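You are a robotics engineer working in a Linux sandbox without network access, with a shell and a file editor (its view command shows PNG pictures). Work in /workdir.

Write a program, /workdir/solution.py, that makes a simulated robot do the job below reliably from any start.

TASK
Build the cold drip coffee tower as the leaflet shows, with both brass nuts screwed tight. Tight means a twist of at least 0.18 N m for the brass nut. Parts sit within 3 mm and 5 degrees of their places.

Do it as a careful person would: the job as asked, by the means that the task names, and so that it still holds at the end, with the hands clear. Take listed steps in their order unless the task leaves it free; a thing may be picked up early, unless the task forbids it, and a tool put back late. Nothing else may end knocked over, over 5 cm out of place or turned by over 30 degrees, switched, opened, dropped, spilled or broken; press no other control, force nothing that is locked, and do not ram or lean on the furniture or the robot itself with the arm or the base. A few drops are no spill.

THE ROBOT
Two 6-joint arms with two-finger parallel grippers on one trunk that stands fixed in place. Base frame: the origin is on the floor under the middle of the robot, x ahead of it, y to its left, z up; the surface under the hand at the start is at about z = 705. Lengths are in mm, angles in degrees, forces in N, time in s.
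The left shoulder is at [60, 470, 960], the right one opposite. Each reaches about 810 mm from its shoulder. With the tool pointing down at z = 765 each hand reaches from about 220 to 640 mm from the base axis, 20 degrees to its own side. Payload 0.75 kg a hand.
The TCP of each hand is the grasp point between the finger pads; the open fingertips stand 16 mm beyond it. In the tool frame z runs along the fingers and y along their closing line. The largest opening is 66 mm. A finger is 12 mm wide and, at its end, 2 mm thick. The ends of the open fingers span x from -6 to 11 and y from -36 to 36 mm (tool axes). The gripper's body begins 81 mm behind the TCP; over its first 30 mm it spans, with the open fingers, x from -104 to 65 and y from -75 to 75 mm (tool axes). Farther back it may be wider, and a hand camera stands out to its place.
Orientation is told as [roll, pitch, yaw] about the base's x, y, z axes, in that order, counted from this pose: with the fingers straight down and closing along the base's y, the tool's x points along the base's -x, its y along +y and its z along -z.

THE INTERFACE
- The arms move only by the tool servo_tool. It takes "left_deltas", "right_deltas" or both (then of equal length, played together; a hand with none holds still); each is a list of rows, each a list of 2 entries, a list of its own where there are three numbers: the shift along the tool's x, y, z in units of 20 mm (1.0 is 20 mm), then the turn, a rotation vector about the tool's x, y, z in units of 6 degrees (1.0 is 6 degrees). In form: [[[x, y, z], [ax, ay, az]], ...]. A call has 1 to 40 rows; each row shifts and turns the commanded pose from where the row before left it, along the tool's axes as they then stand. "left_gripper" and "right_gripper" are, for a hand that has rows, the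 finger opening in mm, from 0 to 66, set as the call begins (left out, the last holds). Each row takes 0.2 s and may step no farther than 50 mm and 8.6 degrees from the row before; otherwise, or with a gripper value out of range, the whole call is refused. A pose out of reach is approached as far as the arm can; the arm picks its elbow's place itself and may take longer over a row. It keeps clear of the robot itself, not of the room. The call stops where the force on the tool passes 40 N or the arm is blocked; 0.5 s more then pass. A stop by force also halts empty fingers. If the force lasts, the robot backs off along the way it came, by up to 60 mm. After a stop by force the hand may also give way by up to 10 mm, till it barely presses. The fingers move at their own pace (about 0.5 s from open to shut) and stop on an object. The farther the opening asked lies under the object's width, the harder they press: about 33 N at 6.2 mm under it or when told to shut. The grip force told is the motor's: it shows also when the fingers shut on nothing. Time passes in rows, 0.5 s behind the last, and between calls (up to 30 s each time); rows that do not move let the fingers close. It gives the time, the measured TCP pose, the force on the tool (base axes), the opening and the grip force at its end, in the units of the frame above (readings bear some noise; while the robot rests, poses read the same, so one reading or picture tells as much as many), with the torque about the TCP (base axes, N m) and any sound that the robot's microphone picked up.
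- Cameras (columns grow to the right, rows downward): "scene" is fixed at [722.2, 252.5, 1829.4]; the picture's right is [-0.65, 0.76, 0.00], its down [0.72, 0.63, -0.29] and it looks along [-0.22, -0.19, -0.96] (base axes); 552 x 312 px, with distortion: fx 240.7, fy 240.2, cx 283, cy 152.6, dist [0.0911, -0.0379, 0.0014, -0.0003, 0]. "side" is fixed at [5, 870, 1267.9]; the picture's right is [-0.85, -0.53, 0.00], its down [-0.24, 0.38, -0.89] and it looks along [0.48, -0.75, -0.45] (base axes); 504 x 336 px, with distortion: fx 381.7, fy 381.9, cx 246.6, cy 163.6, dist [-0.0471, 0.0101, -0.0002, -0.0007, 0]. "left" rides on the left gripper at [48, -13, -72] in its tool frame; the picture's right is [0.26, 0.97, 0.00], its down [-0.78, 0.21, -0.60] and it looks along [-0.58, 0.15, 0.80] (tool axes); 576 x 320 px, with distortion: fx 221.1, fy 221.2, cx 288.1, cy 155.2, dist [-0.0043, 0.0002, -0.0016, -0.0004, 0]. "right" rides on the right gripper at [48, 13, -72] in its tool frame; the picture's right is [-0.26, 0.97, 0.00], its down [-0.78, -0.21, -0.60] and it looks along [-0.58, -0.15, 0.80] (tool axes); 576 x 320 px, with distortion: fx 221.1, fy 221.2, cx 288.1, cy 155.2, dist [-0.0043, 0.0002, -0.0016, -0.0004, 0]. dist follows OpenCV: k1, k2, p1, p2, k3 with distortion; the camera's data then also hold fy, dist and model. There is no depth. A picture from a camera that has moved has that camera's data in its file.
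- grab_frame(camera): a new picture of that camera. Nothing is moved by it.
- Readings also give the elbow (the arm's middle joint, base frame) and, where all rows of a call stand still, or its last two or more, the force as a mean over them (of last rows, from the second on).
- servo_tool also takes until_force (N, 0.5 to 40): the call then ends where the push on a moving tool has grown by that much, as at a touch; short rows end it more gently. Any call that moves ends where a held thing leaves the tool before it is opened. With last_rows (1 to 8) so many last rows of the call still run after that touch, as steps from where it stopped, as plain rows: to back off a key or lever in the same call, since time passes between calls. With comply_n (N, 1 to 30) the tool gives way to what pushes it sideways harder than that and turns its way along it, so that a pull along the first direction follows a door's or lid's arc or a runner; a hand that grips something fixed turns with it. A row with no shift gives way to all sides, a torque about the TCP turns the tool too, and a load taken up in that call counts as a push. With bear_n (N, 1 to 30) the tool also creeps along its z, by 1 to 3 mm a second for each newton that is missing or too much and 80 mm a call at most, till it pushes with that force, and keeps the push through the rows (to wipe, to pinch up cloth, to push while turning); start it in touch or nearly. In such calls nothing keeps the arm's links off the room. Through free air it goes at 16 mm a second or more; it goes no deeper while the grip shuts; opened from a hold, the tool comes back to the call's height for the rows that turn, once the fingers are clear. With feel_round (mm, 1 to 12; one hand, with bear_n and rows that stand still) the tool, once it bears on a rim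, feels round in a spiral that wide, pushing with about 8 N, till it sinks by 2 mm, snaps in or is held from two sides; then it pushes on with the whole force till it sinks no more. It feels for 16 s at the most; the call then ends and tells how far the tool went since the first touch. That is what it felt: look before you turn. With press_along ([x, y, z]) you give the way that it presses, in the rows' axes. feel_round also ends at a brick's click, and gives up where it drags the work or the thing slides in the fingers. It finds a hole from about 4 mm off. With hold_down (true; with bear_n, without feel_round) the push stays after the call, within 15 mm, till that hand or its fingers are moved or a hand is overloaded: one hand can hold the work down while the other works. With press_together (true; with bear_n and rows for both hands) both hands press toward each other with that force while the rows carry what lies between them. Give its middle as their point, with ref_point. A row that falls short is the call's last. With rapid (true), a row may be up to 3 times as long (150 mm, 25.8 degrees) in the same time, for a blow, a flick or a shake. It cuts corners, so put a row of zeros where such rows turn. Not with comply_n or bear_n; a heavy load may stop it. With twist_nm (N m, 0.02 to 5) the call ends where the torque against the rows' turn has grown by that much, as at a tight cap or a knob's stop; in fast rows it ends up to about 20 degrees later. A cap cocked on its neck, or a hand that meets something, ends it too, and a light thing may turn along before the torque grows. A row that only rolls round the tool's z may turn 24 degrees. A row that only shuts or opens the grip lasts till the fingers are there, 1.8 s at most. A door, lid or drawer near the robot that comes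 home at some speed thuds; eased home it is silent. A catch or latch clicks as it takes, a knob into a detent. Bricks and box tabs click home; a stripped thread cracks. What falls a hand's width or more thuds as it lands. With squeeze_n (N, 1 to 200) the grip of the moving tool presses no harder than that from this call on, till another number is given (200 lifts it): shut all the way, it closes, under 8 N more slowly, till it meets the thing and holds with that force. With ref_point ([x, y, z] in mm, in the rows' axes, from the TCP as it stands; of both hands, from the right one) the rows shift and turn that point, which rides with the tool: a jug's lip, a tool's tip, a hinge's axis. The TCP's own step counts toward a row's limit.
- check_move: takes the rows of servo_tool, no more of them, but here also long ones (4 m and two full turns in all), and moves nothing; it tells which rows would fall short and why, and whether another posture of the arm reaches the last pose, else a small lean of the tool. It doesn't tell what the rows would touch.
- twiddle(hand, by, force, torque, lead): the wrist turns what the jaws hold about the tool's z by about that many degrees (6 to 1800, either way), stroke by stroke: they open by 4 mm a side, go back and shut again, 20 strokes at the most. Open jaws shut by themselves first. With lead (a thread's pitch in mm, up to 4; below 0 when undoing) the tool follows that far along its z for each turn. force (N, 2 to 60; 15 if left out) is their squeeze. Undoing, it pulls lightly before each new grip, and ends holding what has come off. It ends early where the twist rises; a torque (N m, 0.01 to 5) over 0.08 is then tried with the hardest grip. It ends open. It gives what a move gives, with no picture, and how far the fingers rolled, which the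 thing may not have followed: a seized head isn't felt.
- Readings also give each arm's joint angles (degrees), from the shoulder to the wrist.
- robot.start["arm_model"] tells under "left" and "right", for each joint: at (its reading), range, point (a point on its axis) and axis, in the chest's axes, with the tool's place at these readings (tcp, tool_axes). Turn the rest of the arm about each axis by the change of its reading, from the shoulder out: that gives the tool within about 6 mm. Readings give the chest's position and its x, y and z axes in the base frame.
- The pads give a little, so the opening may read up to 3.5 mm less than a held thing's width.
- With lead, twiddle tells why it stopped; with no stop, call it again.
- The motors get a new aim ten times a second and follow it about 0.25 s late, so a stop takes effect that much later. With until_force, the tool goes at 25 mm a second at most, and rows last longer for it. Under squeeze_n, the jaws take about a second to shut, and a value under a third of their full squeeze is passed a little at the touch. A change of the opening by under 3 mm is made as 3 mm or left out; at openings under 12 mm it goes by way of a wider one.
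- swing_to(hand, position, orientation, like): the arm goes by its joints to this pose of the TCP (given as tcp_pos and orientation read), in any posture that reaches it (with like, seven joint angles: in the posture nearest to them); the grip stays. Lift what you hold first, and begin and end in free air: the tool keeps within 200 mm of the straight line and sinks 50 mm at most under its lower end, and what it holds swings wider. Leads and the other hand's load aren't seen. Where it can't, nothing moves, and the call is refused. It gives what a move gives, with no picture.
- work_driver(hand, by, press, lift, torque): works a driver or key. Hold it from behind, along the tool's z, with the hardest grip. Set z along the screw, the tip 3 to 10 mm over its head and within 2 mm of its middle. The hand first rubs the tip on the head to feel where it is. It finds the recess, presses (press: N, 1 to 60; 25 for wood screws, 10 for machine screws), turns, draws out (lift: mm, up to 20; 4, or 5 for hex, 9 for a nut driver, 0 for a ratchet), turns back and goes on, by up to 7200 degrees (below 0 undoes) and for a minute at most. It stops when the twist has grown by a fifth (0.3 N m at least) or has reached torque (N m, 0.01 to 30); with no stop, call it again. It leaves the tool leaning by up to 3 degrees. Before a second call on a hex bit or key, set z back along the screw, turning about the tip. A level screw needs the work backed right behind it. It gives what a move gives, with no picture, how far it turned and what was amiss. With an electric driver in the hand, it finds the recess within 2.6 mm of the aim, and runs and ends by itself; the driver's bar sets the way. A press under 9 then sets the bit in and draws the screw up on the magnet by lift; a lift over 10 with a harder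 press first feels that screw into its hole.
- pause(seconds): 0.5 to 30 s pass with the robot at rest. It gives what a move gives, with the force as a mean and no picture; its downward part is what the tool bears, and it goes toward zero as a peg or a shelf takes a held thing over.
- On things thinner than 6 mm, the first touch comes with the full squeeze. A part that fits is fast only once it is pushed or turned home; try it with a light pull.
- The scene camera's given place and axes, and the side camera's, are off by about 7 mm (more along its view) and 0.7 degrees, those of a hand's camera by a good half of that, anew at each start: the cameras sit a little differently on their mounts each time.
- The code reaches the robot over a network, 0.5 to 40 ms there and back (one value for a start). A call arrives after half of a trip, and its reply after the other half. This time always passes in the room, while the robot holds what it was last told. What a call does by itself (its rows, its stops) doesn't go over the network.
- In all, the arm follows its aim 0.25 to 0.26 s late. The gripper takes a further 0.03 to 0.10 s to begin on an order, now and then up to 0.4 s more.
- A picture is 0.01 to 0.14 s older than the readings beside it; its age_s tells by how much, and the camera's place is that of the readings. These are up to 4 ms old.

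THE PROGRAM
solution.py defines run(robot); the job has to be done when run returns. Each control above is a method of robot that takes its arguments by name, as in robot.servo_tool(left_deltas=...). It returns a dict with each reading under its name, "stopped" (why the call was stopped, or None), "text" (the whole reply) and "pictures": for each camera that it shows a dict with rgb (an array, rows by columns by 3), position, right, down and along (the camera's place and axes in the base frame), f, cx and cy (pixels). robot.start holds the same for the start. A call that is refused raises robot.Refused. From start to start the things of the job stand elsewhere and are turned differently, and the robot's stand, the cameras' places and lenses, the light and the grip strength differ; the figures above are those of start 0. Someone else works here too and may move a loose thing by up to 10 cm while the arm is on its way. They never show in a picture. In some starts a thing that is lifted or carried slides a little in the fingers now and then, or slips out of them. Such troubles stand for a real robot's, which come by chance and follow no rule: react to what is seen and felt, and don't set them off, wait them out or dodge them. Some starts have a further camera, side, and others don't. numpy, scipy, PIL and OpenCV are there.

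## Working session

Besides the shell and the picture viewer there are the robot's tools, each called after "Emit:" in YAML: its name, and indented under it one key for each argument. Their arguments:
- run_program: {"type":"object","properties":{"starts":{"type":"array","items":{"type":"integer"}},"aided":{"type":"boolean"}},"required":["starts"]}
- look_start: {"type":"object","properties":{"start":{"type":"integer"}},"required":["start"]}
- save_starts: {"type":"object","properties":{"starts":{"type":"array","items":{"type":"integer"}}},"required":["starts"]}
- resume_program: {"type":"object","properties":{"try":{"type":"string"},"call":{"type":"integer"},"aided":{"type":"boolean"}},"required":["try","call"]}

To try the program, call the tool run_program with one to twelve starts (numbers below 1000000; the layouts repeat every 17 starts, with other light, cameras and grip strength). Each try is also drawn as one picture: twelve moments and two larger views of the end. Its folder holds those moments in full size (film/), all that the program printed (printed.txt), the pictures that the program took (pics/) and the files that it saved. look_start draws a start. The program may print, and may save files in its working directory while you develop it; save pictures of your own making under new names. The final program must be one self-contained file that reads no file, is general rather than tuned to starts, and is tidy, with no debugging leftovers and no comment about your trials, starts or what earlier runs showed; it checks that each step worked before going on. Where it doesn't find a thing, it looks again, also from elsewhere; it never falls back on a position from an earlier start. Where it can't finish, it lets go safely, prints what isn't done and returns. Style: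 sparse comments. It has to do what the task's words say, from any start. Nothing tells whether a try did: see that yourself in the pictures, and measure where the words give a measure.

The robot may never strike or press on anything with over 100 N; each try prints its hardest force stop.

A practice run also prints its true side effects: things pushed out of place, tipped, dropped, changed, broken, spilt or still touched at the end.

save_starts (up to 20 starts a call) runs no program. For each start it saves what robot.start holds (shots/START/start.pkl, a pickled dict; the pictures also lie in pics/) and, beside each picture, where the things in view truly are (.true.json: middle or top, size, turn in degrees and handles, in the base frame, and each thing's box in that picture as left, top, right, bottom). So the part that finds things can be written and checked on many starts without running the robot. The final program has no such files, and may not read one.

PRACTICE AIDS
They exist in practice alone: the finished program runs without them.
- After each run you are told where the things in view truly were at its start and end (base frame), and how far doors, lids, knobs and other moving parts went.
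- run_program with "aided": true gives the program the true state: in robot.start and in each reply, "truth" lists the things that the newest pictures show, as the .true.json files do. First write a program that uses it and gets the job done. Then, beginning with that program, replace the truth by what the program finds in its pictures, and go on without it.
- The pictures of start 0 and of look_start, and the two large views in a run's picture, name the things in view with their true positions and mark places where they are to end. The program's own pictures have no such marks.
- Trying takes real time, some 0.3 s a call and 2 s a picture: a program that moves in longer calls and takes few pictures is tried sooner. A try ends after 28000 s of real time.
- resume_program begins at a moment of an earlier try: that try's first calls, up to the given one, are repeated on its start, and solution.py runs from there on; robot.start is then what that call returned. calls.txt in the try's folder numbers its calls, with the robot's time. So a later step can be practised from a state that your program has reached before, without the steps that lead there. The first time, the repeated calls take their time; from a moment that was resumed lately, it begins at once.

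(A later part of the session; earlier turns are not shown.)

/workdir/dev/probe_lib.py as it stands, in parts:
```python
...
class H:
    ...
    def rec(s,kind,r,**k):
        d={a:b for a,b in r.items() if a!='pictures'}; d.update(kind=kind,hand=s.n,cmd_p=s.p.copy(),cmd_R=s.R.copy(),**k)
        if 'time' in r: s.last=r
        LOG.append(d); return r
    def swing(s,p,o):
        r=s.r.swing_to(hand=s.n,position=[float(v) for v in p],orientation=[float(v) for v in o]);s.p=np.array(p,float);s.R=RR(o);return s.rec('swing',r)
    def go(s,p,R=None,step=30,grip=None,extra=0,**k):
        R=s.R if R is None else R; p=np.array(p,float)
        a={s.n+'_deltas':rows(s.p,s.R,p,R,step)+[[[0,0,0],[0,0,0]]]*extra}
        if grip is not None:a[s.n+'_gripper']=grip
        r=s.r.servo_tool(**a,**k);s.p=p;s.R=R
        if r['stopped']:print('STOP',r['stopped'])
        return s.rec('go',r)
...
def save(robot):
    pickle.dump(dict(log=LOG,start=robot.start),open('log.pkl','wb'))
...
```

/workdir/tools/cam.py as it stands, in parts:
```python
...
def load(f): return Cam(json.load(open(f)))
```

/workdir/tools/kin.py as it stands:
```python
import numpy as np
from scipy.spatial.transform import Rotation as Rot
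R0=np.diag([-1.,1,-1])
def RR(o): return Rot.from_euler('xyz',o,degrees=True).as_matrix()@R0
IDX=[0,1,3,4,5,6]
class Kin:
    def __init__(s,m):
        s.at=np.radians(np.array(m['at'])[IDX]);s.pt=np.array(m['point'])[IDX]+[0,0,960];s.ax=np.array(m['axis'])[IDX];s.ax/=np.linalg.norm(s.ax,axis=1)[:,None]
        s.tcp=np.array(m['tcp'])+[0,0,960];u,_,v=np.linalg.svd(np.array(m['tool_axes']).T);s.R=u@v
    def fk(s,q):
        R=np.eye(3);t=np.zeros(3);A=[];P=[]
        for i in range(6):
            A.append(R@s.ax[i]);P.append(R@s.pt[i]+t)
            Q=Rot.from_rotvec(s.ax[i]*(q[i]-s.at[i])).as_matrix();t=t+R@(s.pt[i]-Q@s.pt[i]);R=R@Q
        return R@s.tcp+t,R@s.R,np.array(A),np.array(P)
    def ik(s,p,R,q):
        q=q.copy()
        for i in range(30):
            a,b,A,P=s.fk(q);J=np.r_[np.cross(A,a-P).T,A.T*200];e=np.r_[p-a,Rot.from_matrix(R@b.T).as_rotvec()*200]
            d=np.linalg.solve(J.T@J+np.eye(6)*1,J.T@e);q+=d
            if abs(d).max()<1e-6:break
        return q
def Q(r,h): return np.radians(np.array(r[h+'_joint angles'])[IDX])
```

Emit:
run_program:
  starts: [13]

```text
start 13: the program ran to its end; ended at 190 s after 265 calls; force stops 0; side effects: none; picture: runs/005_start13/film.png
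truly, at the start (base frame, mm): amber jar middle [489.0, 206.0, 736.0], turned -84.0 degrees; jar strainer middle [397.0, 412.0, 722.0], turned -42.0 degrees; grounds cup middle [506.0, 388.0, 746.0], turned -3.0 degrees; stemmed filter middle [299.0, 346.0, 747.0], turned 104.0 degrees; drip spreader middle [226.0, 241.0, 720.0], turned 139.0 degrees; water tank middle [409.0, 305.0, 751.0], turned -86.0 degrees; needle valve middle [269.0, -202.0, 764.0], turned -90.0 degrees; tank lid middle [221.0, -361.0, 721.0], turned -33.0 degrees; tower shelf middle [519.0, -277.0, 719.0], turned -90.0 degrees; brass sleeve middle [354.0, -192.0, 756.0], turned -90.0 degrees; tower shelf middle [432.0, -277.0, 719.0], turned -90.0 degrees; brass sleeve middle [354.0, -307.0, 756.0], turned -90.0 degrees; brass nut middle [305.0, -408.0, 717.0], turned -46.0 degrees; brass nut middle [354.0, -364.0, 722.0], turned -90.0 degrees; tower parts board middle [394.0, -277.0, 719.0], turned -90.0 degrees; drip tower base middle [422.0, 40.0, 817.0], turned -90.0 degrees
truly, at the end (base frame, mm): amber jar middle [489.0, 206.0, 736.0], turned -84.0 degrees; jar strainer middle [397.0, 412.0, 722.0], turned -42.0 degrees; grounds cup middle [506.0, 388.0, 746.0], turned -3.0 degrees; stemmed filter middle [299.0, 346.0, 747.0], turned 104.0 degrees; drip spreader middle [226.0, 241.0, 720.0], turned 139.0 degrees; water tank middle [409.0, 305.0, 751.0], turned -86.0 degrees; needle valve middle [269.0, -202.0, 764.0], turned -90.0 degrees; tank lid middle [221.0, -361.0, 721.0], turned -33.0 degrees; tower shelf middle [519.0, -277.0, 719.0], turned -90.0 degrees; brass sleeve middle [354.0, -192.0, 756.0], turned -90.0 degrees; tower shelf middle [432.0, -277.0, 719.0],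 turned -90.0 degrees; brass sleeve middle [354.0, -307.0, 756.0], turned -90.0 degrees; brass nut middle [305.0, -408.0, 717.0], turned -46.0 degrees; brass nut middle [354.0, -364.0, 722.0], turned -90.0 degrees; tower parts board middle [394.0, -277.0, 719.0], turned -90.0 degrees; drip tower base middle [422.0, 40.0, 817.0], turned -90.0 degrees
go 2.1 [417.8, 153.4, 1040.9] [1.0, 0.9, 0.3] [-0.07 -0.14  1.99 -0.15 -0.51  0.2 ] [-10.2, 9.4, -5.5]
   cam [ 47.82 -14.1  -72.11] [-0.5783  0.1525  0.8014] 0.124
pause 3.1 [417.8, 153.4, 1041.4] [1.0, 0.9, 0.3] [-0.07 -0.12  1.87 -0.15 -0.41  0.2 ] [-9.6, 7.3, -4.9]
   cam [ 47.81 -14.11 -71.71] [-0.5782  0.1524  0.8015] 0.121
pause 4.2 [417.7, 153.4, 1041.5] [1.0, 0.9, 0.3] [-0.06 -0.14  1.87 -0.15 -0.4   0.21] [-8.5, 7.0, -4.4]
   cam [ 47.61 -14.21 -71.72] [-0.5784  0.1522  0.8014] 0.105
pause 5.2 [417.8, 153.3, 1041.5] [1.0, 0.8, 0.3] [-0.03 -0.17  1.92 -0.21 -0.49  0.23] [-8.4, 6.2, -4.2]
   cam [ 47.58 -14.11 -71.8 ] [-0.5771  0.152   0.8023] 0.111
go 6.6 [479.9, 200.1, 995.7] [0.5, 0.6, 0.2] [ 0.03  0.62 -0.22 -0.09  0.37  0.23] [0.1, -0.4, 3.9]
   cam [ 47.5  -13.91 -71.83] [-0.5789  0.1527  0.801 ] 0.105
pause 7.6 [480.1, 200.1, 995.2] [0.5, 0.5, 0.2] [ 0.04  0.59 -0.07 -0.15  0.17  0.24] [1.5, -1.1, 3.1]
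   cam [ 47.58 -13.91 -72.01] [-0.5778  0.1521  0.8019] 0.122
pause 8.7 [480.0, 200.2, 995.1] [0.5, 0.6, 0.2] [ 0.02  0.63 -0.11 -0.09  0.26  0.21] [1.4, -1.2, 2.8]
   cam [ 47.8  -13.91 -71.63] [-0.5785  0.1526  0.8012] 0.128
pause 9.7 [480.0, 200.2, 994.8] [0.6, 0.6, 0.2] [ 0.05  0.68 -0.13 -0.18  0.29  0.24] [0.5, -1.3, 3.6]
   cam [ 47.8  -13.79 -71.75] [-0.5781  0.1515  0.8018] 0.122
go 10.9 [423.0, 149.0, 982.0] [1.5, 1.4, -0.3] [-0.06  2.46 -0.53 -0.2   0.11 -0.37] [12.4, -10.8, 1.6]
   cam [ 47.58 -13.86 -72.05] [-0.5772  0.1526  0.8022] 0.105
pause 11.9 [422.8, 149.1, 981.9] [1.5, 1.4, -0.2] [-0.06  2.41 -0.44 -0.2   0.06 -0.27] [11.9, -9.5, 1.4]
   cam [ 47.61 -13.78 -72.04] [-0.5772  0.1522  0.8023] 0.122
pause 12.9 [422.7, 149.1, 982.0] [1.5, 1.4, -0.2] [-0.05  2.4  -0.43 -0.2   0.07 -0.26] [10.9, -10.0, 0.9]
   cam [ 47.61 -13.78 -71.94] [-0.5772  0.1522  0.8023] 0.105
pause 14.0 [422.6, 149.2, 982.0] [1.5, 1.4, -0.2] [-0.05  2.36 -0.37 -0.2   0.05 -0.26] [10.7, -8.3, 1.4]
   cam [ 47.51 -13.78 -72.05] [-0.5772  0.1522  0.8023] 0.122
```

```bash
cd /workdir; R=$(ls -d runs/*|tail -1); cat $R/printed.txt; cat > tools/an3.py <<'E'
import sys,pickle;sys.path.insert(0,'tools')
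from kin import *
np.set_printoptions(precision=2,suppress=True,linewidth=250)
D=pickle.load(open(sys.argv[1]+'/log.pkl','rb'));K=Kin(D['start']['arm_model']['left'])
for j in range(6):
    L=[l for l in D['log'] if l.get('j')==j];o=[]
    for r in L:
        q=K.ik(np.array(r['left_tcp_pos']),RR(r['left_orientation']),Q(r,'left'));qc=K.ik(r['cmd_p'],r['cmd_R'],q);o.append(np.degrees(q-qc))
    o=np.array(o);k=np.array([l['k'] for l in L]);print('j',j,'pos',' '.join('%.2f'%v for v in o[:,j]+k));print('   err',' '.join('%.2f'%v for v in o[:,j]));print('   others drift',o.max(0)-o.min(0))
E
python3 tools/an3.py $R
```

```text
go 2.1 [417.8, 153.4, 1040.9] [1.0, 0.9, 0.3] [-0.07 -0.14  1.99 -0.15 -0.51  0.2 ] [-10.2, 9.4, -5.5]
   cam [ 47.82 -14.1  -72.11] [-0.5783  0.1525  0.8014] 0.124
pause 3.1 [417.8, 153.4, 1041.4] [1.0, 0.9, 0.3] [-0.07 -0.12  1.87 -0.15 -0.41  0.2 ] [-9.6, 7.3, -4.9]
   cam [ 47.81 -14.11 -71.71] [-0.5782  0.1524  0.8015] 0.121
pause 4.2 [417.7, 153.4, 1041.5] [1.0, 0.9, 0.3] [-0.06 -0.14  1.87 -0.15 -0.4   0.21] [-8.5, 7.0, -4.4]
   cam [ 47.61 -14.21 -71.72] [-0.5784  0.1522  0.8014] 0.105
pause 5.2 [417.8, 153.3, 1041.5] [1.0, 0.8, 0.3] [-0.03 -0.17  1.92 -0.21 -0.49  0.23] [-8.4, 6.2, -4.2]
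   cam [ 47.58 -14.11 -71.8 ] [-0.5771  0.152   0.8023] 0.111
go 6.6 [479.9, 200.1, 995.7] [0.5, 0.6, 0.2] [ 0.03  0.62 -0.22 -0.09  0.37  0.23] [0.1, -0.4, 3.9]
   cam [ 47.5  -13.91 -71.83] [-0.5789  0.1527  0.801 ] 0.105
pause 7.6 [480.1, 200.1, 995.2] [0.5, 0.5, 0.2] [ 0.04  0.59 -0.07 -0.15  0.17  0.24] [1.5, -1.1, 3.1]
   cam [ 47.58 -13.91 -72.01] [-0.5778  0.1521  0.8019] 0.122
pause 8.7 [480.0, 200.2, 995.1] [0.5, 0.6, 0.2] [ 0.02  0.63 -0.11 -0.09  0.26  0.21] [1.4, -1.2, 2.8]
   cam [ 47.8  -13.91 -71.63] [-0.5785  0.1526  0.8012] 0.128
pause 9.7 [480.0, 200.2, 994.8] [0.6, 0.6, 0.2] [ 0.05  0.68 -0.13 -0.18  0.29  0.24] [0.5, -1.3, 3.6]
   cam [ 47.8  -13.79 -71.75] [-0.5781  0.1515  0.8018] 0.122
go 10.9 [423.0, 149.0, 982.0] [1.5, 1.4, -0.3] [-0.06  2.46 -0.53 -0.2   0.11 -0.37] [12.4, -10.8, 1.6]
   cam [ 47.58 -13.86 -72.05] [-0.5772  0.1526  0.8022] 0.105
pause 11.9 [422.8, 149.1, 981.9] [1.5, 1.4, -0.2] [-0.06  2.41 -0.44 -0.2   0.06 -0.27] [11.9, -9.5, 1.4]
   cam [ 47.61 -13.78 -72.04] [-0.5772  0.1522  0.8023] 0.122
pause 12.9 [422.7, 149.1, 982.0] [1.5, 1.4, -0.2] [-0.05  2.4  -0.43 -0.2   0.07 -0.26] [10.9, -10.0, 0.9]
   cam [ 47.61 -13.78 -71.94] [-0.5772  0.1522  0.8023] 0.105
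pause 14.0 [422.6, 149.2, 982.0] [1.5, 1.4, -0.2] [-0.05  2.36 -0.37 -0.2   0.05 -0.26] [10.7, -8.3, 1.4]
   cam [ 47.51 -13.78 -72.05] [-0.5772  0.1522  0.8023] 0.122
j 0 pos -0.08 0.19 0.37 0.57 0.59 0.99 1.12 1.29 1.64 1.79 1.80 1.82 1.63 1.57 1.32 1.25 1.04 0.84 0.58 0.39 0.10 -0.05 -0.24 -0.39 -0.62 -0.80 -1.00 -1.27 -1.50 -1.65 -1.63 -1.65 -1.62 -1.46 -1.15 -1.00 -0.72 -0.53 -0.40 -0.19
   err -0.28 -0.21 -0.23 -0.23 -0.41 -0.21 -0.28 -0.31 -0.16 -0.21 0.00 0.22 0.23 0.37 0.32 0.45 0.44 0.44 0.38 0.39 0.30 0.35 0.36 0.41 0.38 0.40 0.40 0.33 0.30 0.35 0.17 -0.05 -0.22 -0.26 -0.15 -0.20 -0.12 -0.13 -0.20 -0.19
   others drift [0.85 0.79 0.9  0.3  0.61 0.25]
j 1 pos 1.48 1.43 1.48 1.93 2.27 2.84 3.32 3.60 4.22 4.38 4.65 4.67 4.65 4.58 3.84 3.56 3.38 2.74 2.60 2.10 1.54 1.50 0.64 0.50 -0.15 -0.27 -0.96 -1.30 -1.27 -1.80 -1.93 -1.89 -1.97 -1.95 -1.64 -1.29 -0.58 -0.39 0.29 0.44
   err 1.08 0.63 0.28 0.33 0.27 0.44 0.52 0.40 0.62 0.38 1.05 1.47 1.85 2.18 1.84 1.96 2.18 1.94 2.20 2.10 1.94 2.30 1.84 2.10 1.85 2.13 1.84 1.90 2.33 2.20 1.67 1.31 0.83 0.45 0.36 0.31 0.62 0.41 0.69 0.44
   others drift [0.14 2.06 0.49 0.26 0.86 0.29]
j 2 pos 0.42 1.13 1.52 1.75 2.19 2.64 3.27 3.27 3.93 4.09 4.11 3.80 3.04 2.92 2.70 2.46 1.76 1.70 1.17 0.81 0.15 -0.20 -0.45 -0.74 -1.28 -1.74 -2.06 -2.49 -2.89 -3.67 -3.51 -3.57 -2.75 -2.37 -2.10 -1.79 -1.43 -1.08 -0.52 0.11
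   err 0.02 0.33 0.32 0.15 0.19 0.24 0.47 0.07 0.33 0.09 0.51 0.60 0.24 0.52 0.70 0.86 0.56 0.90 0.77 0.81 0.55 0.60 0.75 0.86 0.72 0.66 0.74 0.71 0.71 0.33 0.09 -0.37 0.05 0.03 -0.10 -0.19 -0.23 -0.28 -0.12 0.11
   others drift [0.08 0.48 1.27 0.28 0.9  0.13]
j 3 pos -0.06 -0.06 0.51 0.58 0.65 1.15 1.14 1.27 1.77 1.76 1.76 1.76 1.41 1.41 1.12 1.12 0.76 0.42 0.41 0.06 0.06 -0.23 -0.51 -0.58 -0.93 -0.93 -1.21 -1.57 -1.57 -1.86 -1.92 -1.79 -1.44 -1.35 -1.42 -0.78 -0.78 -0.79 -0.23 -0.16
   err -0.26 -0.46 -0.09 -0.22 -0.35 -0.05 -0.26 -0.33 -0.03 -0.24 -0.04 0.16 0.01 0.21 0.12 0.32 0.16 0.02 0.21 0.06 0.26 0.17 0.09 0.22 0.07 0.27 0.19 0.03 0.23 0.14 -0.12 -0.19 -0.04 -0.15 -0.42 0.02 -0.18 -0.39 -0.03 -0.16
   others drift [0.06 0.27 0.42 0.78 0.74 0.14]
j 4 pos 0.23 0.28 0.65 0.60 0.47 0.57 1.76 1.28 1.44 1.64 1.81 1.81 1.86 1.40 1.40 1.41 1.01 0.91 0.27 0.29 0.30 -0.33 -0.31 -0.29 -0.86 -0.86 -1.03 -1.01 -1.10 -1.84 -1.86 -1.61 -1.64 -1.29 -1.32 -0.51 -0.64 -0.41 -0.40 -0.14
   err 0.03 -0.12 0.05 -0.20 -0.53 -0.63 0.36 -0.32 -0.36 -0.36 0.01 0.21 0.46 0.20 0.40 0.61 0.41 0.51 0.07 0.29 0.50 0.07 0.29 0.51 0.14 0.34 0.37 0.59 0.70 0.16 -0.06 -0.01 -0.24 -0.09 -0.32 0.29 -0.04 -0.01 -0.20 -0.14
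   others drift [0.07 0.17 0.47 0.26 1.32 0.11]
j 5 pos 0.01 0.07 0.10 0.26 0.45 0.66 0.66 1.08 1.08 1.64 1.64 1.67 1.67 1.35 1.38 1.14 0.81 0.81 0.52 0.22 -0.08 -0.08 -0.38 -0.39 -0.68 -0.98 -1.19 -1.19 -1.38 -1.68 -1.68 -1.68 -1.68 -1.49 -1.52 -1.50 -1.50 -0.48 -0.48 -0.25
   err -0.19 -0.33 -0.50 -0.54 -0.55 -0.54 -0.74 -0.52 -0.72 -0.36 -0.16 0.07 0.27 0.15 0.38 0.34 0.21 0.41 0.32 0.22 0.12 0.32 0.22 0.41 0.32 0.22 0.21 0.41 0.42 0.32 0.12 -0.08 -0.28 -0.29 -0.52 -0.70 -0.90 -0.08 -0.28 -0.25
   others drift [0.12 0.14 0.27 0.46 0.57 1.32]
```

```bash
cd /workdir; cat > tools/an4.py <<'E'
import sys,pickle;sys.path.insert(0,'tools')
from kin import *
np.set_printoptions(precision=2,suppress=True,linewidth=250)
for run in sys.argv[1:]:
  D=pickle.load(open(run+'/log.pkl','rb'))
  for h in('left','right'):
    K=Kin(D['start']['arm_model'][h]);E=[];T=[];G=[];DQ=[];prev=None
    for r in D['log']:
        if r['kind']!='go' or r['hand']!=h: continue
        q=K.ik(np.array(r[h+'_tcp_pos']),RR(r[h+'_orientation']),Q(r,h));qc=K.ik(r['cmd_p'],r['cmd_R'],q)
        p,R,A,Pt=K.fk(q);tau=np.cross(A,p-Pt)@np.array(r[h+'_force'])/1000+A@np.array(r[h+'_wrist_torque'])
        com=[(Pt[1]+Pt[2])/2,(Pt[2]+Pt[4])/2,Pt[5]];m=[.8,.9,1.1]
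        g=np.array([0]+[sum(m[k]*np.cross(com[k]-Pt[j],[0,0,-9.81])@A[j]/1000 for k in range(3) if k>=(0,0,1,2,2,2)[j]) for j in range(1,6)])
        E.append(np.degrees(q-qc));T.append(tau);G.append(g);DQ.append(np.degrees(qc-prev) if prev is not None else q*0);prev=qc
    if not E:continue
    E,T,G,DQ=map(np.array,(E,T,G,DQ))
    for j in range(6):
        A=np.c_[T[:,j],G[:,j],np.ones(len(E))];c=np.linalg.lstsq(A,E[:,j],rcond=None)[0]
        print(run,h,j,'deg/Nm,g,c',c,'res',np.std(A@c-E[:,j]).round(2),'tau range',np.percentile(T[:,j],[5,95]),'g',np.percentile(G[:,j],[5,95]))
    if h=='left' and '004' in run:
        for e,t,d,g in list(zip(E,T,DQ,G))[:22]:print(d[1:3],e[1:3],t[1:3],g[1:3])
E
python3 tools/an4.py runs/004_start13 runs/005_start13
```

```text
runs/004_start13 left 0 deg/Nm,g,c [0.17 0.   0.09] res 0.29 tau range [-0.95  0.76] g [0. 0.]
runs/004_start13 left 1 deg/Nm,g,c [-0.65  0.2  -0.58] res 0.59 tau range [-0.79  1.88] g [ 3.93 10.34]
runs/004_start13 left 2 deg/Nm,g,c [ 0.22  0.22 -0.52] res 0.28 tau range [-3.55  4.22] g [2.94 4.69]
runs/004_start13 left 3 deg/Nm,g,c [-1.15  2.05 -0.56] res 0.46 tau range [-0.26  0.21] g [-0.23  0.32]
runs/004_start13 left 4 deg/Nm,g,c [-0.09  0.35  0.27] res 0.31 tau range [-2.88  3.59] g [-0.21  0.24]
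runs/004_start13 left 5 deg/Nm,g,c [5.67 0.   0.3 ] res 0.6 tau range [-0.16  0.13] g [0. 0.]
[0. 0.] [0.29 1.21] [2.13 4.01] [10.33  4.35]
[-14.12  24.18] [0.37 0.94] [0.81 3.18] [9.44 4.61]
[  5.43 -14.44] [0.4  1.04] [1.81 4.14] [9.71 4.38]
[-7.63 23.78] [0.77 0.41] [-0.86 -1.72] [9.32 4.66]
[ 20.34 -41.02] [0.74 0.63] [1.66 3.32] [10.68  4.4 ]
[-20.88  32.74] [ 2.18 -0.45] [-0.64 -3.86] [9.25 4.5 ]
[ 16.2  -20.89] [-0.06  2.19] [1.8  4.23] [10.38  4.46]
[-37.5   61.91] [ 1.6  -0.26] [-0.04 -3.03] [6.98 4.59]
[ 37.22 -71.14] [0.05 1.62] [1.64 3.67] [10.2   4.29]
[-31.47  56.38] [ 2.05 -0.84] [ 0.02 -3.36] [7.7  4.59]
[-6.36  9.26] [0.78 0.56] [1.05 2.12] [6.94 4.72]
[ 15.36 -24.99] [0.29 1.17] [1.09 3.48] [8.63 4.73]
[ 19.71 -27.99] [0.11 1.66] [2.13 4.4 ] [10.11  4.41]
[-14.08  27.31] [1.52 0.07] [-0.93 -3.22] [9.16 4.56]
[-11.27  14.22] [ 1.96 -0.17] [-0.3  -3.55] [8.17 4.69]
[ 6.39 -6.73] [0.24 1.08] [0.64 3.27] [8.48 4.5 ]
[  9.47 -16.96] [0.32 1.27] [1.89 4.37] [9.45 4.53]
[-5.75 -0.4 ] [ 1.97 -0.16] [-0.01 -3.1 ] [9.03 4.5 ]
[-5.95 18.67] [ 1.91 -0.23] [-0.63 -3.55] [8.48 4.57]
[-8.24 11.14] [1.32 0.27] [ 0.47 -2.9 ] [7.61 4.66]
[ 16.06 -23.03] [0.58 0.95] [0.88 3.6 ] [9.22 4.64]
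[-5.21  7.27] [1.66 0.53] [ 0.94 -0.9 ] [8.76 4.6 ]
runs/004_start13 right 0 deg/Nm,g,c [ 0.27  0.   -0.15] res 0.26 tau range [-1.06  0.97] g [0. 0.]
runs/004_start13 right 1 deg/Nm,g,c [-0.48  0.07  0.65] res 0.64 tau range [-0.65  2.48] g [ 4.63 10.24]
runs/004_start13 right 2 deg/Nm,g,c [ 0.2   0.3  -0.53] res 0.74 tau range [-4.53  4.7 ] g [3.15 4.74]
runs/004_start13 right 3 deg/Nm,g,c [-1.03  1.4   0.1 ] res 0.26 tau range [-0.38  0.2 ] g [-0.22  0.26]
runs/004_start13 right 4 deg/Nm,g,c [-0.1   0.31 -0.14] res 0.35 tau range [-3.49  3.82] g [-0.21  0.35]
runs/004_start13 right 5 deg/Nm,g,c [ 4.83  0.   -0.13] res 0.37 tau range [-0.14  0.13] g [0. 0.]
runs/005_start13 left 0 deg/Nm,g,c [ 0.19  0.   -0.02] res 0.12 tau range [-0.51  0.35] g [0. 0.]
runs/005_start13 left 1 deg/Nm,g,c [ 0.17  1.06 -8.33] res 0.39 tau range [-1.39  1.54] g [8.79 9.04]
runs/005_start13 left 2 deg/Nm,g,c [ 0.05 -1.61  7.6 ] res 0.22 tau range [-2.96  3.33] g [4.46 4.58]
runs/005_start13 left 3 deg/Nm,g,c [ 0.25 -2.46 -0.02] res 0.12 tau range [-0.19  0.18] g [-0.01  0.01]
runs/005_start13 left 4 deg/Nm,g,c [0.06 0.05 0.07] res 0.2 tau range [-2.47  2.17] g [-0.08  0.02]
runs/005_start13 left 5 deg/Nm,g,c [ 1.65  0.   -0.01] res 0.14 tau range [-0.11  0.12] g [0. 0.]
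```

```bash
cd /workdir; cat >> dev/probe_lib.py <<'E'
def path_rows(p,R,poses):
    out=[]
    for a,b in poses:
        out.append([[float(v) for v in R.T@(a-p)/20],[float(v) for v in np.degrees(Rot.from_matrix(R.T@b).as_rotvec())/6]]);p,R=a,b
    return out
def play(h,poses,grip=None,**k):
    a={h.n+'_deltas':path_rows(h.p,h.R,poses)}
    if grip is not None:a[h.n+'_gripper']=grip
    r=h.r.servo_tool(**a,**k);h.p,h.R=poses[-1]
    if r['stopped']:print('STOP',r['stopped'])
    return h.rec('go',r)
E
cat > dev/p3.py <<'E'
def run(robot):
    np.set_printoptions(precision=2,suppress=True,linewidth=250)
    L=H(robot,'left');K=Kin(robot.start['arm_model']['left'])
    r=L.swing([420,150,1000],[0,0,0])
    def meas():
        r=L.last;return K.ik(np.array(r['left_tcp_pos']),RR(r['left_orientation']),Q(r,'left'))
    q0=K.ik(L.p,L.R,Q(L.last,'left'));rng=np.random.default_rng(0)
    for j in(1,2):
        o=[]
        for k in [5,10]+list(np.arange(11,26))+[20,15,10,5]+list(np.arange(4,-11,-1)):
            q=q0.copy();q[j]+=np.radians(k*.12);play(L,[K.fk(q)[:2]]);o.append(np.degrees(meas()-q0))
        print('fine',j);print(np.array(o)[:,[1,2,4]].T)
    W=np.radians([.3,.9,.8,.3,.4,.4])
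    for name,amps in(('a1',[1]*8),('dec2',np.linspace(2,.5,10)),('dec3',np.linspace(3,.5,12)),('dec3long',np.linspace(2.5,.5,24)),('slow2',None)):
        o=[]
        for t in range(7):
            q=q0+np.radians(rng.uniform(-4,4,6));play(L,[K.fk(q)[:2]]*2)
            if amps is None: seq=[K.fk(q0+W*a*(-1)**(i//2))[:2] for i,a in enumerate(np.linspace(1.6,.4,20))]
            else: seq=[K.fk(q0+W*a*(-1)**i)[:2] for i,a in enumerate(amps)]
            play(L,[K.fk(q0)[:2]]*2+seq+[K.fk(q0)[:2]]);o.append(np.r_[np.degrees(meas()-q0),np.array(L.last['left_tcp_pos'])-L.p])
        o=np.array(o);print(name,'mean',o.mean(0),'std',o.std(0),L.last['time'])
    print('descent')
    for i in range(10):
        L.go(L.p-[0,0,4]);print(np.array(L.last['left_tcp_pos'])-L.p,np.degrees(meas()-K.ik(L.p,L.R,q0)),L.last['left_force'])
    L.swing([420,150,1000],[0,0,0]);print(L.last['left_tcp_pos'],L.last['left_orientation'])
    for i in range(3):
        r=robot.servo_tool(left_deltas=[[[0,0,0],[0,0,0]]]*3,bear_n=5);print(r['text'][:1200] if i==0 else '',r['left_tcp_pos'],r['left_orientation'],r['time'],r['stopped'])
    r=robot.servo_tool(left_deltas=[[[0,0,0],[0,0,0]]]*3);print(r['left_tcp_pos'],r['left_orientation'],r['time'],r['stopped'])
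    save(robot)
E
(cat dev/probe_lib.py tools/kin.py dev/p3.py) > solution.py
```

```text
(no output)
```

Emit:
run_program:
  starts: [13]
  aided: true

```text
start 13: the program crashed; ended at 83 s after 90 calls; force stops 0; side effects: none; picture: runs/006_start13/film.png
truly, at the start (base frame, mm): amber jar middle [489.0, 206.0, 736.0], turned -84.0 degrees; jar strainer middle [397.0, 412.0, 722.0], turned -42.0 degrees; grounds cup middle [506.0, 388.0, 746.0], turned -3.0 degrees; stemmed filter middle [299.0, 346.0, 747.0], turned 104.0 degrees; drip spreader middle [226.0, 241.0, 720.0], turned 139.0 degrees; water tank middle [409.0, 305.0, 751.0], turned -86.0 degrees; needle valve middle [269.0, -202.0, 764.0], turned -90.0 degrees; tank lid middle [221.0, -361.0, 721.0], turned -33.0 degrees; tower shelf middle [519.0, -277.0, 719.0], turned -90.0 degrees; brass sleeve middle [354.0, -192.0, 756.0], turned -90.0 degrees; tower shelf middle [432.0, -277.0, 719.0], turned -90.0 degrees; brass sleeve middle [354.0, -307.0, 756.0], turned -90.0 degrees; brass nut middle [305.0, -408.0, 717.0], turned -46.0 degrees; brass nut middle [354.0, -364.0, 722.0], turned -90.0 degrees; tower parts board middle [394.0, -277.0, 719.0], turned -90.0 degrees; drip tower base middle [422.0, 40.0, 817.0], turned -90.0 degrees
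truly, at the end (base frame, mm): amber jar middle [489.0, 206.0, 736.0], turned -84.0 degrees; jar strainer middle [397.0, 412.0, 722.0], turned -42.0 degrees; grounds cup middle [506.0, 388.0, 746.0], turned -3.0 degrees; stemmed filter middle [299.0, 346.0, 747.0], turned 104.0 degrees; drip spreader middle [226.0, 241.0, 720.0], turned 139.0 degrees; water tank middle [409.0, 305.0, 751.0], turned -86.0 degrees; needle valve middle [269.0, -202.0, 764.0], turned -90.0 degrees; tank lid middle [221.0, -361.0, 721.0], turned -33.0 degrees; tower shelf middle [519.0, -277.0, 719.0], turned -90.0 degrees; brass sleeve middle [354.0, -192.0, 756.0], turned -90.0 degrees; tower shelf middle [432.0, -277.0, 719.0], turned -90.0 degrees; brass sleeve middle [354.0, -307.0, 756.0], turned -90.0 degrees; brass nut middle [305.0, -408.0, 717.0], turned -46.0 degrees; brass nut middle [354.0, -364.0, 722.0], turned -90.0 degrees; tower parts board middle [394.0, -277.0, 719.0], turned -90.0 degrees; drip tower base middle [422.0, 40.0, 817.0], turned -90.0 degrees
fine 1
[[ 1.04  1.37  1.49  1.73  1.79  2.08  2.15  2.46  2.48  2.6   2.62  3.15  3.17  3.2   3.35  3.37  3.88  3.9   3.87  3.69  2.88  2.79  2.76  2.19  2.22  2.18  2.    1.79  1.62  1.62  1.43  1.31  1.18  1.05  1.01  1.04]
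 [ 0.36  0.51  0.68  0.7   0.65  0.68  0.6   0.71  0.69  0.72  0.73  0.44  0.43  0.37  0.39  0.37  0.35  0.25  0.14  0.06  0.07  0.11  0.17  0.14  0.08  0.02  0.14  0.04  0.11  0.06  0.13  0.23  0.12  0.21  0.21  0.08]
 [ 0.08 -0.26 -0.41 -0.24 -0.32 -0.08 -0.06  0.16  0.01 -0.12 -0.3   0.3   0.29  0.18 -0.06 -0.21  0.22  0.24  0.02  0.49  0.31  0.28  0.4  -0.08  0.03  0.27  0.34  0.16  0.11  0.31  0.13  0.15  0.19  0.02  0.19  0.58]]
fine 2
[[ 0.91  0.94  0.94  0.92  0.92  0.92  0.95  0.92  0.95  0.91  0.88  0.97  0.97  0.97  0.96  0.93  0.9   0.87  0.91  0.92  0.92  0.98  0.94  0.92  0.96  1.    0.95  0.97  0.97  1.    0.99  0.94  0.92  0.99  0.96  0.98]
 [ 0.65  1.03  1.34  1.68  1.96  1.95  1.97  2.09  2.27  2.47  2.54  2.49  2.51  2.56  2.81  3.18  3.41  3.31  2.16  1.82  1.07  0.97  1.    0.83  0.55  0.51  0.56  0.52  0.5   0.43 -0.06 -0.02  0.01 -0.27 -0.33 -0.51]
 [ 0.08  0.15  0.12 -0.2  -0.33 -0.2  -0.17 -0.17 -0.24 -0.33 -0.37  0.22  0.2   0.08 -0.02 -0.21 -0.42 -0.07  0.4   0.31  0.41  0.1   0.1   0.16  0.53  0.12  0.11  0.14  0.02  0.06  0.34 -0.01 -0.09  0.2   0.29  0.3 ]]
a1 mean [ -0.16   1.09   0.44  -0.11  -0.13  -0.28   0.77   1.67 -11.5 ] std [0.14 0.13 0.15 0.05 0.15 0.12 0.87 1.09 1.43] 79.2
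Traceback (most recent call last):
  File "solution.py", line 94, in run
    q=q0+np.radians(rng.uniform(-4,4,6));play(L,[K.fk(q)[:2]]*2)
                                         ~~~~^^^^^^^^^^^^^^^^^^^
  File "solution.py", line 52, in play
    r=h.r.servo_tool(**a,**k);h.p,h.R=poses[-1]
Refused: row 1 steps farther than a row can; nothing moved
```

```bash
cd /workdir; R=$(ls -d runs/*|tail -1); head -c 2600 $R/printed.txt
```

```text
fine 1
[[ 1.04  1.37  1.49  1.73  1.79  2.08  2.15  2.46  2.48  2.6   2.62  3.15  3.17  3.2   3.35  3.37  3.88  3.9   3.87  3.69  2.88  2.79  2.76  2.19  2.22  2.18  2.    1.79  1.62  1.62  1.43  1.31  1.18  1.05  1.01  1.04]
 [ 0.36  0.51  0.68  0.7   0.65  0.68  0.6   0.71  0.69  0.72  0.73  0.44  0.43  0.37  0.39  0.37  0.35  0.25  0.14  0.06  0.07  0.11  0.17  0.14  0.08  0.02  0.14  0.04  0.11  0.06  0.13  0.23  0.12  0.21  0.21  0.08]
 [ 0.08 -0.26 -0.41 -0.24 -0.32 -0.08 -0.06  0.16  0.01 -0.12 -0.3   0.3   0.29  0.18 -0.06 -0.21  0.22  0.24  0.02  0.49  0.31  0.28  0.4  -0.08  0.03  0.27  0.34  0.16  0.11  0.31  0.13  0.15  0.19  0.02  0.19  0.58]]
fine 2
[[ 0.91  0.94  0.94  0.92  0.92  0.92  0.95  0.92  0.95  0.91  0.88  0.97  0.97  0.97  0.96  0.93  0.9   0.87  0.91  0.92  0.92  0.98  0.94  0.92  0.96  1.    0.95  0.97  0.97  1.    0.99  0.94  0.92  0.99  0.96  0.98]
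 [ 0.65  1.03  1.34  1.68  1.96  1.95  1.97  2.09  2.27  2.47  2.54  2.49  2.51  2.56  2.81  3.18  3.41  3.31  2.16  1.82  1.07  0.97  1.    0.83  0.55  0.51  0.56  0.52  0.5   0.43 -0.06 -0.02  0.01 -0.27 -0.33 -0.51]
 [ 0.08  0.15  0.12 -0.2  -0.33 -0.2  -0.17 -0.17 -0.24 -0.33 -0.37  0.22  0.2   0.08 -0.02 -0.21 -0.42 -0.07  0.4   0.31  0.41  0.1   0.1   0.16  0.53  0.12  0.11  0.14  0.02  0.06  0.34 -0.01 -0.09  0.2   0.29  0.3 ]]
a1 mean [ -0.16   1.09   0.44  -0.11  -0.13  -0.28   0.77   1.67 -11.5 ] std [0.14 0.13 0.15 0.05 0.15 0.12 0.87 1.09 1.43] 79.2
Traceback (most recent call last):
  File "solution.py", line 94, in run
    q=q0+np.radians(rng.uniform(-4,4,6));play(L,[K.fk(q)[:2]]*2)
                                         ~~~~^^^^^^^^^^^^^^^^^^^
  File "solution.py", line 52, in play
    r=h.r.servo_tool(**a,**k);h.p,h.R=poses[-1]
Refused: row 1 steps farther than a row can; nothing moved
```

```bash
cd /workdir; cat >> dev/probe_lib.py <<'E'
def run(robot):
    np.set_printoptions(precision=2,suppress=True,linewidth=250)
    try: main(robot)
    finally: save(robot)
E
cat > dev/p3.py <<'E'
def main(robot):
    L=H(robot,'left');K=Kin(robot.start['arm_model']['left'])
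    r=L.swing([420,150,1000],[0,0,0])
    def meas():
        r=L.last;return K.ik(np.array(r['left_tcp_pos']),RR(r['left_orientation']),Q(r,'left'))
    q0=K.ik(L.p,L.R,Q(L.last,'left'));rng=np.random.default_rng(0);p0=L.p.copy()
    for d in([0,0,-1],[1,0,0],[0,1,0]):
        L.go(p0);o=[];d=np.array(d)
        for k in [10,20]+list(20+.5*np.arange(1,21)):
            L.go(p0+k*d);o.append(np.r_[np.array(L.last['left_tcp_pos'])-p0,np.degrees(meas()-K.ik(L.p,L.R,q0))])
        print('fine',d);print(np.array(o).T)
    W=np.radians([.3,.9,.8,.3,.4,.4])
    for name,amps in(('dec2',np.linspace(2,.5,10)),('dec3long',np.linspace(2.5,.5,24)),('slow2',None)):
        o=[]
        for t in range(7):
            q=q0+np.radians(rng.uniform(-4,4,6));L.go(*K.fk(q)[:2]);L.go(*K.fk(q0)[:2])
            if amps is None: seq=[K.fk(q0+W*a*(-1)**(i//2))[:2] for i,a in enumerate(np.linspace(1.6,.4,20))]
            else: seq=[K.fk(q0+W*a*(-1)**i)[:2] for i,a in enumerate(amps)]
            play(L,seq+[K.fk(q0)[:2]]);o.append(np.r_[np.degrees(meas()-q0),np.array(L.last['left_tcp_pos'])-L.p])
        o=np.array(o);print(name,'mean',o.mean(0),'std',o.std(0),L.last['time'])
    L.swing([420,150,1000],[0,0,0]);print(L.last['left_tcp_pos'],L.last['left_orientation'])
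    for i in range(3):
        r=robot.servo_tool(left_deltas=[[[0,0,0],[0,0,0]]]*3,bear_n=5);print([l for l in r['text'].split('\n') if not l.startswith(('right','chest'))] if i==0 else '',r['left_tcp_pos'],r['left_orientation'],r['time'],r['stopped'])
    r=robot.servo_tool(left_deltas=[[[0,0,0],[0,0,0]]]*3);print(r['left_tcp_pos'],r['left_orientation'],r['time'],r['stopped'])
E
(cat dev/probe_lib.py tools/kin.py dev/p3.py) > solution.py
```

```text
(no output)
```

Emit:
run_program:
  starts: [13]
  aided: true

```text
start 13: the program crashed; ended at 85 s after 94 calls; force stops 0; side effects: none; picture: runs/007_start13/film.png
truly, at the start (base frame, mm): amber jar middle [489.0, 206.0, 736.0], turned -84.0 degrees; jar strainer middle [397.0, 412.0, 722.0], turned -42.0 degrees; grounds cup middle [506.0, 388.0, 746.0], turned -3.0 degrees; stemmed filter middle [299.0, 346.0, 747.0], turned 104.0 degrees; drip spreader middle [226.0, 241.0, 720.0], turned 139.0 degrees; water tank middle [409.0, 305.0, 751.0], turned -86.0 degrees; needle valve middle [269.0, -202.0, 764.0], turned -90.0 degrees; tank lid middle [221.0, -361.0, 721.0], turned -33.0 degrees; tower shelf middle [519.0, -277.0, 719.0], turned -90.0 degrees; brass sleeve middle [354.0, -192.0, 756.0], turned -90.0 degrees; tower shelf middle [432.0, -277.0, 719.0], turned -90.0 degrees; brass sleeve middle [354.0, -307.0, 756.0], turned -90.0 degrees; brass nut middle [305.0, -408.0, 717.0], turned -46.0 degrees; brass nut middle [354.0, -364.0, 722.0], turned -90.0 degrees; tower parts board middle [394.0, -277.0, 719.0], turned -90.0 degrees; drip tower base middle [422.0, 40.0, 817.0], turned -90.0 degrees
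truly, at the end (base frame, mm): amber jar middle [489.0, 206.0, 736.0], turned -84.0 degrees; jar strainer middle [397.0, 412.0, 722.0], turned -42.0 degrees; grounds cup middle [506.0, 388.0, 746.0], turned -3.0 degrees; stemmed filter middle [299.0, 346.0, 747.0], turned 104.0 degrees; drip spreader middle [226.0, 241.0, 720.0], turned 139.0 degrees; water tank middle [409.0, 305.0, 751.0], turned -86.0 degrees; needle valve middle [269.0, -202.0, 764.0], turned -90.0 degrees; tank lid middle [221.0, -361.0, 721.0], turned -33.0 degrees; tower shelf middle [519.0, -277.0, 719.0], turned -90.0 degrees; brass sleeve middle [354.0, -192.0, 756.0], turned -90.0 degrees; tower shelf middle [432.0, -277.0, 719.0], turned -90.0 degrees; brass sleeve middle [354.0, -307.0, 756.0], turned -90.0 degrees; brass nut middle [305.0, -408.0, 717.0], turned -46.0 degrees; brass nut middle [354.0, -364.0, 722.0], turned -90.0 degrees; tower parts board middle [394.0, -277.0, 719.0], turned -90.0 degrees; drip tower base middle [422.0, 40.0, 817.0], turned -90.0 degrees
  0.11   0.14   0.17   0.13   0.18   0.12   0.15   0.15   0.14   0.1    0.12   0.17   0.19]]
fine [0 1 0]
[[ -0.7   -0.5   -0.7   -0.7   -1.1   -1.1   -1.7   -1.7   -1.2   -1.6   -1.1   -1.2   -1.2   -0.9   -1.4   -1.4   -1.    -1.5   -1.4   -1.5   -1.6   -2.1 ]
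 [  8.    18.2   18.7   18.7   19.3   19.4   20.6   20.7   21.4   22.    22.8   22.9   23.    23.6   24.8   24.9   25.2   25.7   26.3   26.9   27.1   28.2 ]
 [-17.5  -15.9  -16.2  -16.2  -15.7  -15.7  -15.4  -15.3  -15.9  -15.6  -15.5  -15.5  -15.4  -15.   -15.6  -15.5  -15.4  -15.6  -15.6  -14.4  -14.5  -15.3 ]
 [  0.3    0.25   0.27   0.31   0.34   0.37   0.33   0.37   0.31   0.37   0.27   0.32   0.35   0.32   0.3    0.33   0.32   0.39   0.37   0.37   0.41   0.39]
 [  1.92   1.85   1.82   1.89   1.8    1.86   1.71   1.76   1.83   1.79   1.78   1.82   1.87   1.9    1.74   1.79   1.88   1.74   1.75   1.69   1.72   1.57]
 [  0.3    0.15   0.25   0.14   0.19   0.11   0.28   0.18   0.19   0.2    0.19   0.13   0.03  -0.08   0.29   0.19   0.03   0.29   0.29   0.14   0.12   0.51]
 [ -0.14  -0.1   -0.1   -0.1   -0.1   -0.1   -0.04  -0.04  -0.05  -0.12  -0.05  -0.05  -0.05  -0.05  -0.06  -0.06  -0.06  -0.12  -0.12  -0.13  -0.13  -0.13]
 [ -0.24  -0.09  -0.16  -0.13  -0.08  -0.05  -0.01   0.04  -0.04   0.06   0.01   0.03   0.08   0.17  -0.05   0.     0.07  -0.12  -0.12   0.07   0.07  -0.17]
 [  0.19   0.14   0.16   0.11   0.23   0.26   0.12   0.15   0.1    0.16   0.06   0.1    0.14   0.11   0.08   0.12   0.11   0.18   0.17   0.17   0.2    0.19]]
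dec2 mean [  0.05   1.29   0.5   -0.09  -0.11   0.03  -0.63   0.36 -13.46] std [0.12 0.11 0.17 0.04 0.15 0.09 1.14 0.55 0.75] 83.8
Traceback (most recent call last):
  File "solution.py", line 57, in run
    try: main(robot)
         ~~~~^^^^^^^
  File "solution.py", line 100, in main
    play(L,seq+[K.fk(q0)[:2]]);o.append(np.r_[np.degrees(meas()-q0),np.array(L.last['left_tcp_pos'])-L.p])
    ~~~~^^^^^^^^^^^^^^^^^^^^^^
  File "solution.py", line 52, in play
    r=h.r.servo_tool(**a,**k);h.p,h.R=poses[-1]
Refused: row 2 steps farther than a row can; nothing moved
```

```bash
cd /workdir; R=$(ls -d runs/*|tail -1); head -c 2200 $R/printed.txt
```

```text
fine [ 0  0 -1]
[[  0.3   -0.2   -0.3   -0.3    0.    -0.1   -0.1   -0.2    0.1   -0.3   -0.2   -0.2    0.3    0.1    0.3    0.2    0.2    0.4    0.    -0.1    0.    -0.1 ]
 [  1.3    1.8    1.8    1.7    1.7    1.8    1.8    1.3    1.3    1.6    1.5    1.5    1.1    1.     1.     1.2    1.2    0.7    1.3    1.4    1.3    1.3 ]
 [-14.2  -24.5  -24.9  -26.   -26.4  -26.6  -26.7  -27.4  -28.   -29.3  -29.4  -29.6  -29.7  -30.8  -31.5  -32.   -32.2  -32.5  -33.9  -34.1  -34.3  -34.4 ]
 [ -0.1   -0.1   -0.09  -0.05  -0.11  -0.11  -0.11  -0.06  -0.08  -0.07  -0.04  -0.07  -0.05  -0.05  -0.07  -0.08  -0.08  -0.02  -0.07  -0.04  -0.07  -0.03]
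 [  0.41   0.28   0.26   0.34   0.34   0.3    0.29   0.36   0.41   0.43   0.39   0.44   0.41   0.46   0.5    0.46   0.45   0.5    0.43   0.44   0.41   0.44]
 [  0.15   0.42   0.43   0.41   0.4    0.4    0.33   0.27   0.21   0.33   0.31   0.17   0.15   0.17   0.15   0.22   0.17   0.06   0.35   0.27   0.26   0.14]
 [ -0.11  -0.11  -0.11  -0.18  -0.11  -0.11  -0.11  -0.11  -0.11  -0.12  -0.18  -0.12  -0.17  -0.11  -0.11  -0.11  -0.11  -0.17  -0.11  -0.18  -0.11  -0.18]
 [  0.07  -0.06  -0.06  -0.06  -0.1   -0.07   0.     0.     0.02   0.01  -0.     0.16   0.    -0.01  -0.02  -0.05   0.01  -0.    -0.15  -0.01  -0.04   0.12]
 [  0.11   0.11   0.12   0.16   0.1    0.1    0.1    0.15   0.03   0.04   0.07   0.04   0.07   0.06   0.04   0.03   0.03   0.1    0.04   0.08   0.04   0.09]]
fine [1 0 0]
[[  5.5   14.9   16.1   16.5   17.8   17.9   18.1   19.6   19.7   19.8   20.8   20.9   21.3   21.4   22.8   22.9   23.    24.2   24.5   24.7   25.6   25.8 ]
 [  1.2    1.2    0.1    0.3    0.2    0.2    0.4    0.4    0.3    0.4   -0.4   -0.4   -0.1   -0.1   -0.1   -0.1   -0.1   -0.2    0.     0.1   -0.8   -0.5 ]
 [ -9.7  -10.2   -9.6   -9.1   -9.4   -9.4   -9.5   -8.8   -8.7   -9.5   -8.9   -8.8   -9.1   -8.9   -9.5   -9.5   -9.4   -9.9   -9.5   -9.4  -10.    -9.8 ]
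 [  0.28   0.32   0.36   0.35   0.3    0.33   0.34   0.26   0.3    0.33   0.35   0.38   0.34   0.39   0.33   0.36   0.36   0.35   0.31   0.33   0.38   0.4 ]
 [  0.1    0.05   0.23   0.18   0.34   0.27   0.18   0.36   0.3    0.33   0.43   0.35   0.34   0.2    0.49   0.41   0.28   0.48  
```

```bash
cd /workdir; cat > dev/p3.py <<'E'
def main(robot):
    L=H(robot,'left');K=Kin(robot.start['arm_model']['left'])
    r=L.swing([420,150,1000],[0,0,0])
    def meas():
        r=L.last;return K.ik(np.array(r['left_tcp_pos']),RR(r['left_orientation']),Q(r,'left'))
    q0=K.ik(L.p,L.R,Q(L.last,'left'));q=q0.copy()
    def mv(d,n=1):
        nonlocal q
        d=np.radians(d);play(L,[K.fk(q+d*(i+1)/n)[:2] for i in range(n)]);q=q+d;return np.degrees(meas()-q)
    for name,d,n,m in(('j2 .5',[0,0,.5,0,0,0],1,6),('j2 3',[0,0,3,0,0,0],1,3),('j2 6 slow',[0,0,6,0,0,0],10,2),('j2+j4 3',[0,0,3,0,-3,0],1,3),('j1 3',[0,3,0,0,0,0],1,3),('j1-j2 3',[0,-3,3,0,0,0],1,3),('j1-j2 .5',[0,-.5,.5,0,0,0],1,8),('j1+j2 2',[0,2,2,0,-4,0],1,3)):
        d=np.array(d,float);o=[mv(-d,n) for i in range(m)]+[mv(d,n) for i in range(m)]
        print(name);print(np.array(o)[:,[1,2,4]].T)
    L.swing([420,150,1000],[0,0,0]);print(L.last['left_tcp_pos'],L.last['left_orientation'])
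    for i in range(3):
        r=robot.servo_tool(left_deltas=[[[0,0,0],[0,0,0]]]*3,bear_n=5);print([l for l in r['text'].split('\n') if not l.startswith(('right','chest'))] if i==0 else '',r['left_tcp_pos'],r['left_orientation'],r['time'],r['stopped'])
    r=robot.servo_tool(left_deltas=[[[0,0,0],[0,0,0]]]*3);print(r['left_tcp_pos'],r['left_orientation'],r['time'],r['stopped'])
E
(cat dev/probe_lib.py tools/kin.py dev/p3.py) > solution.py
```

```text
(no output)
```

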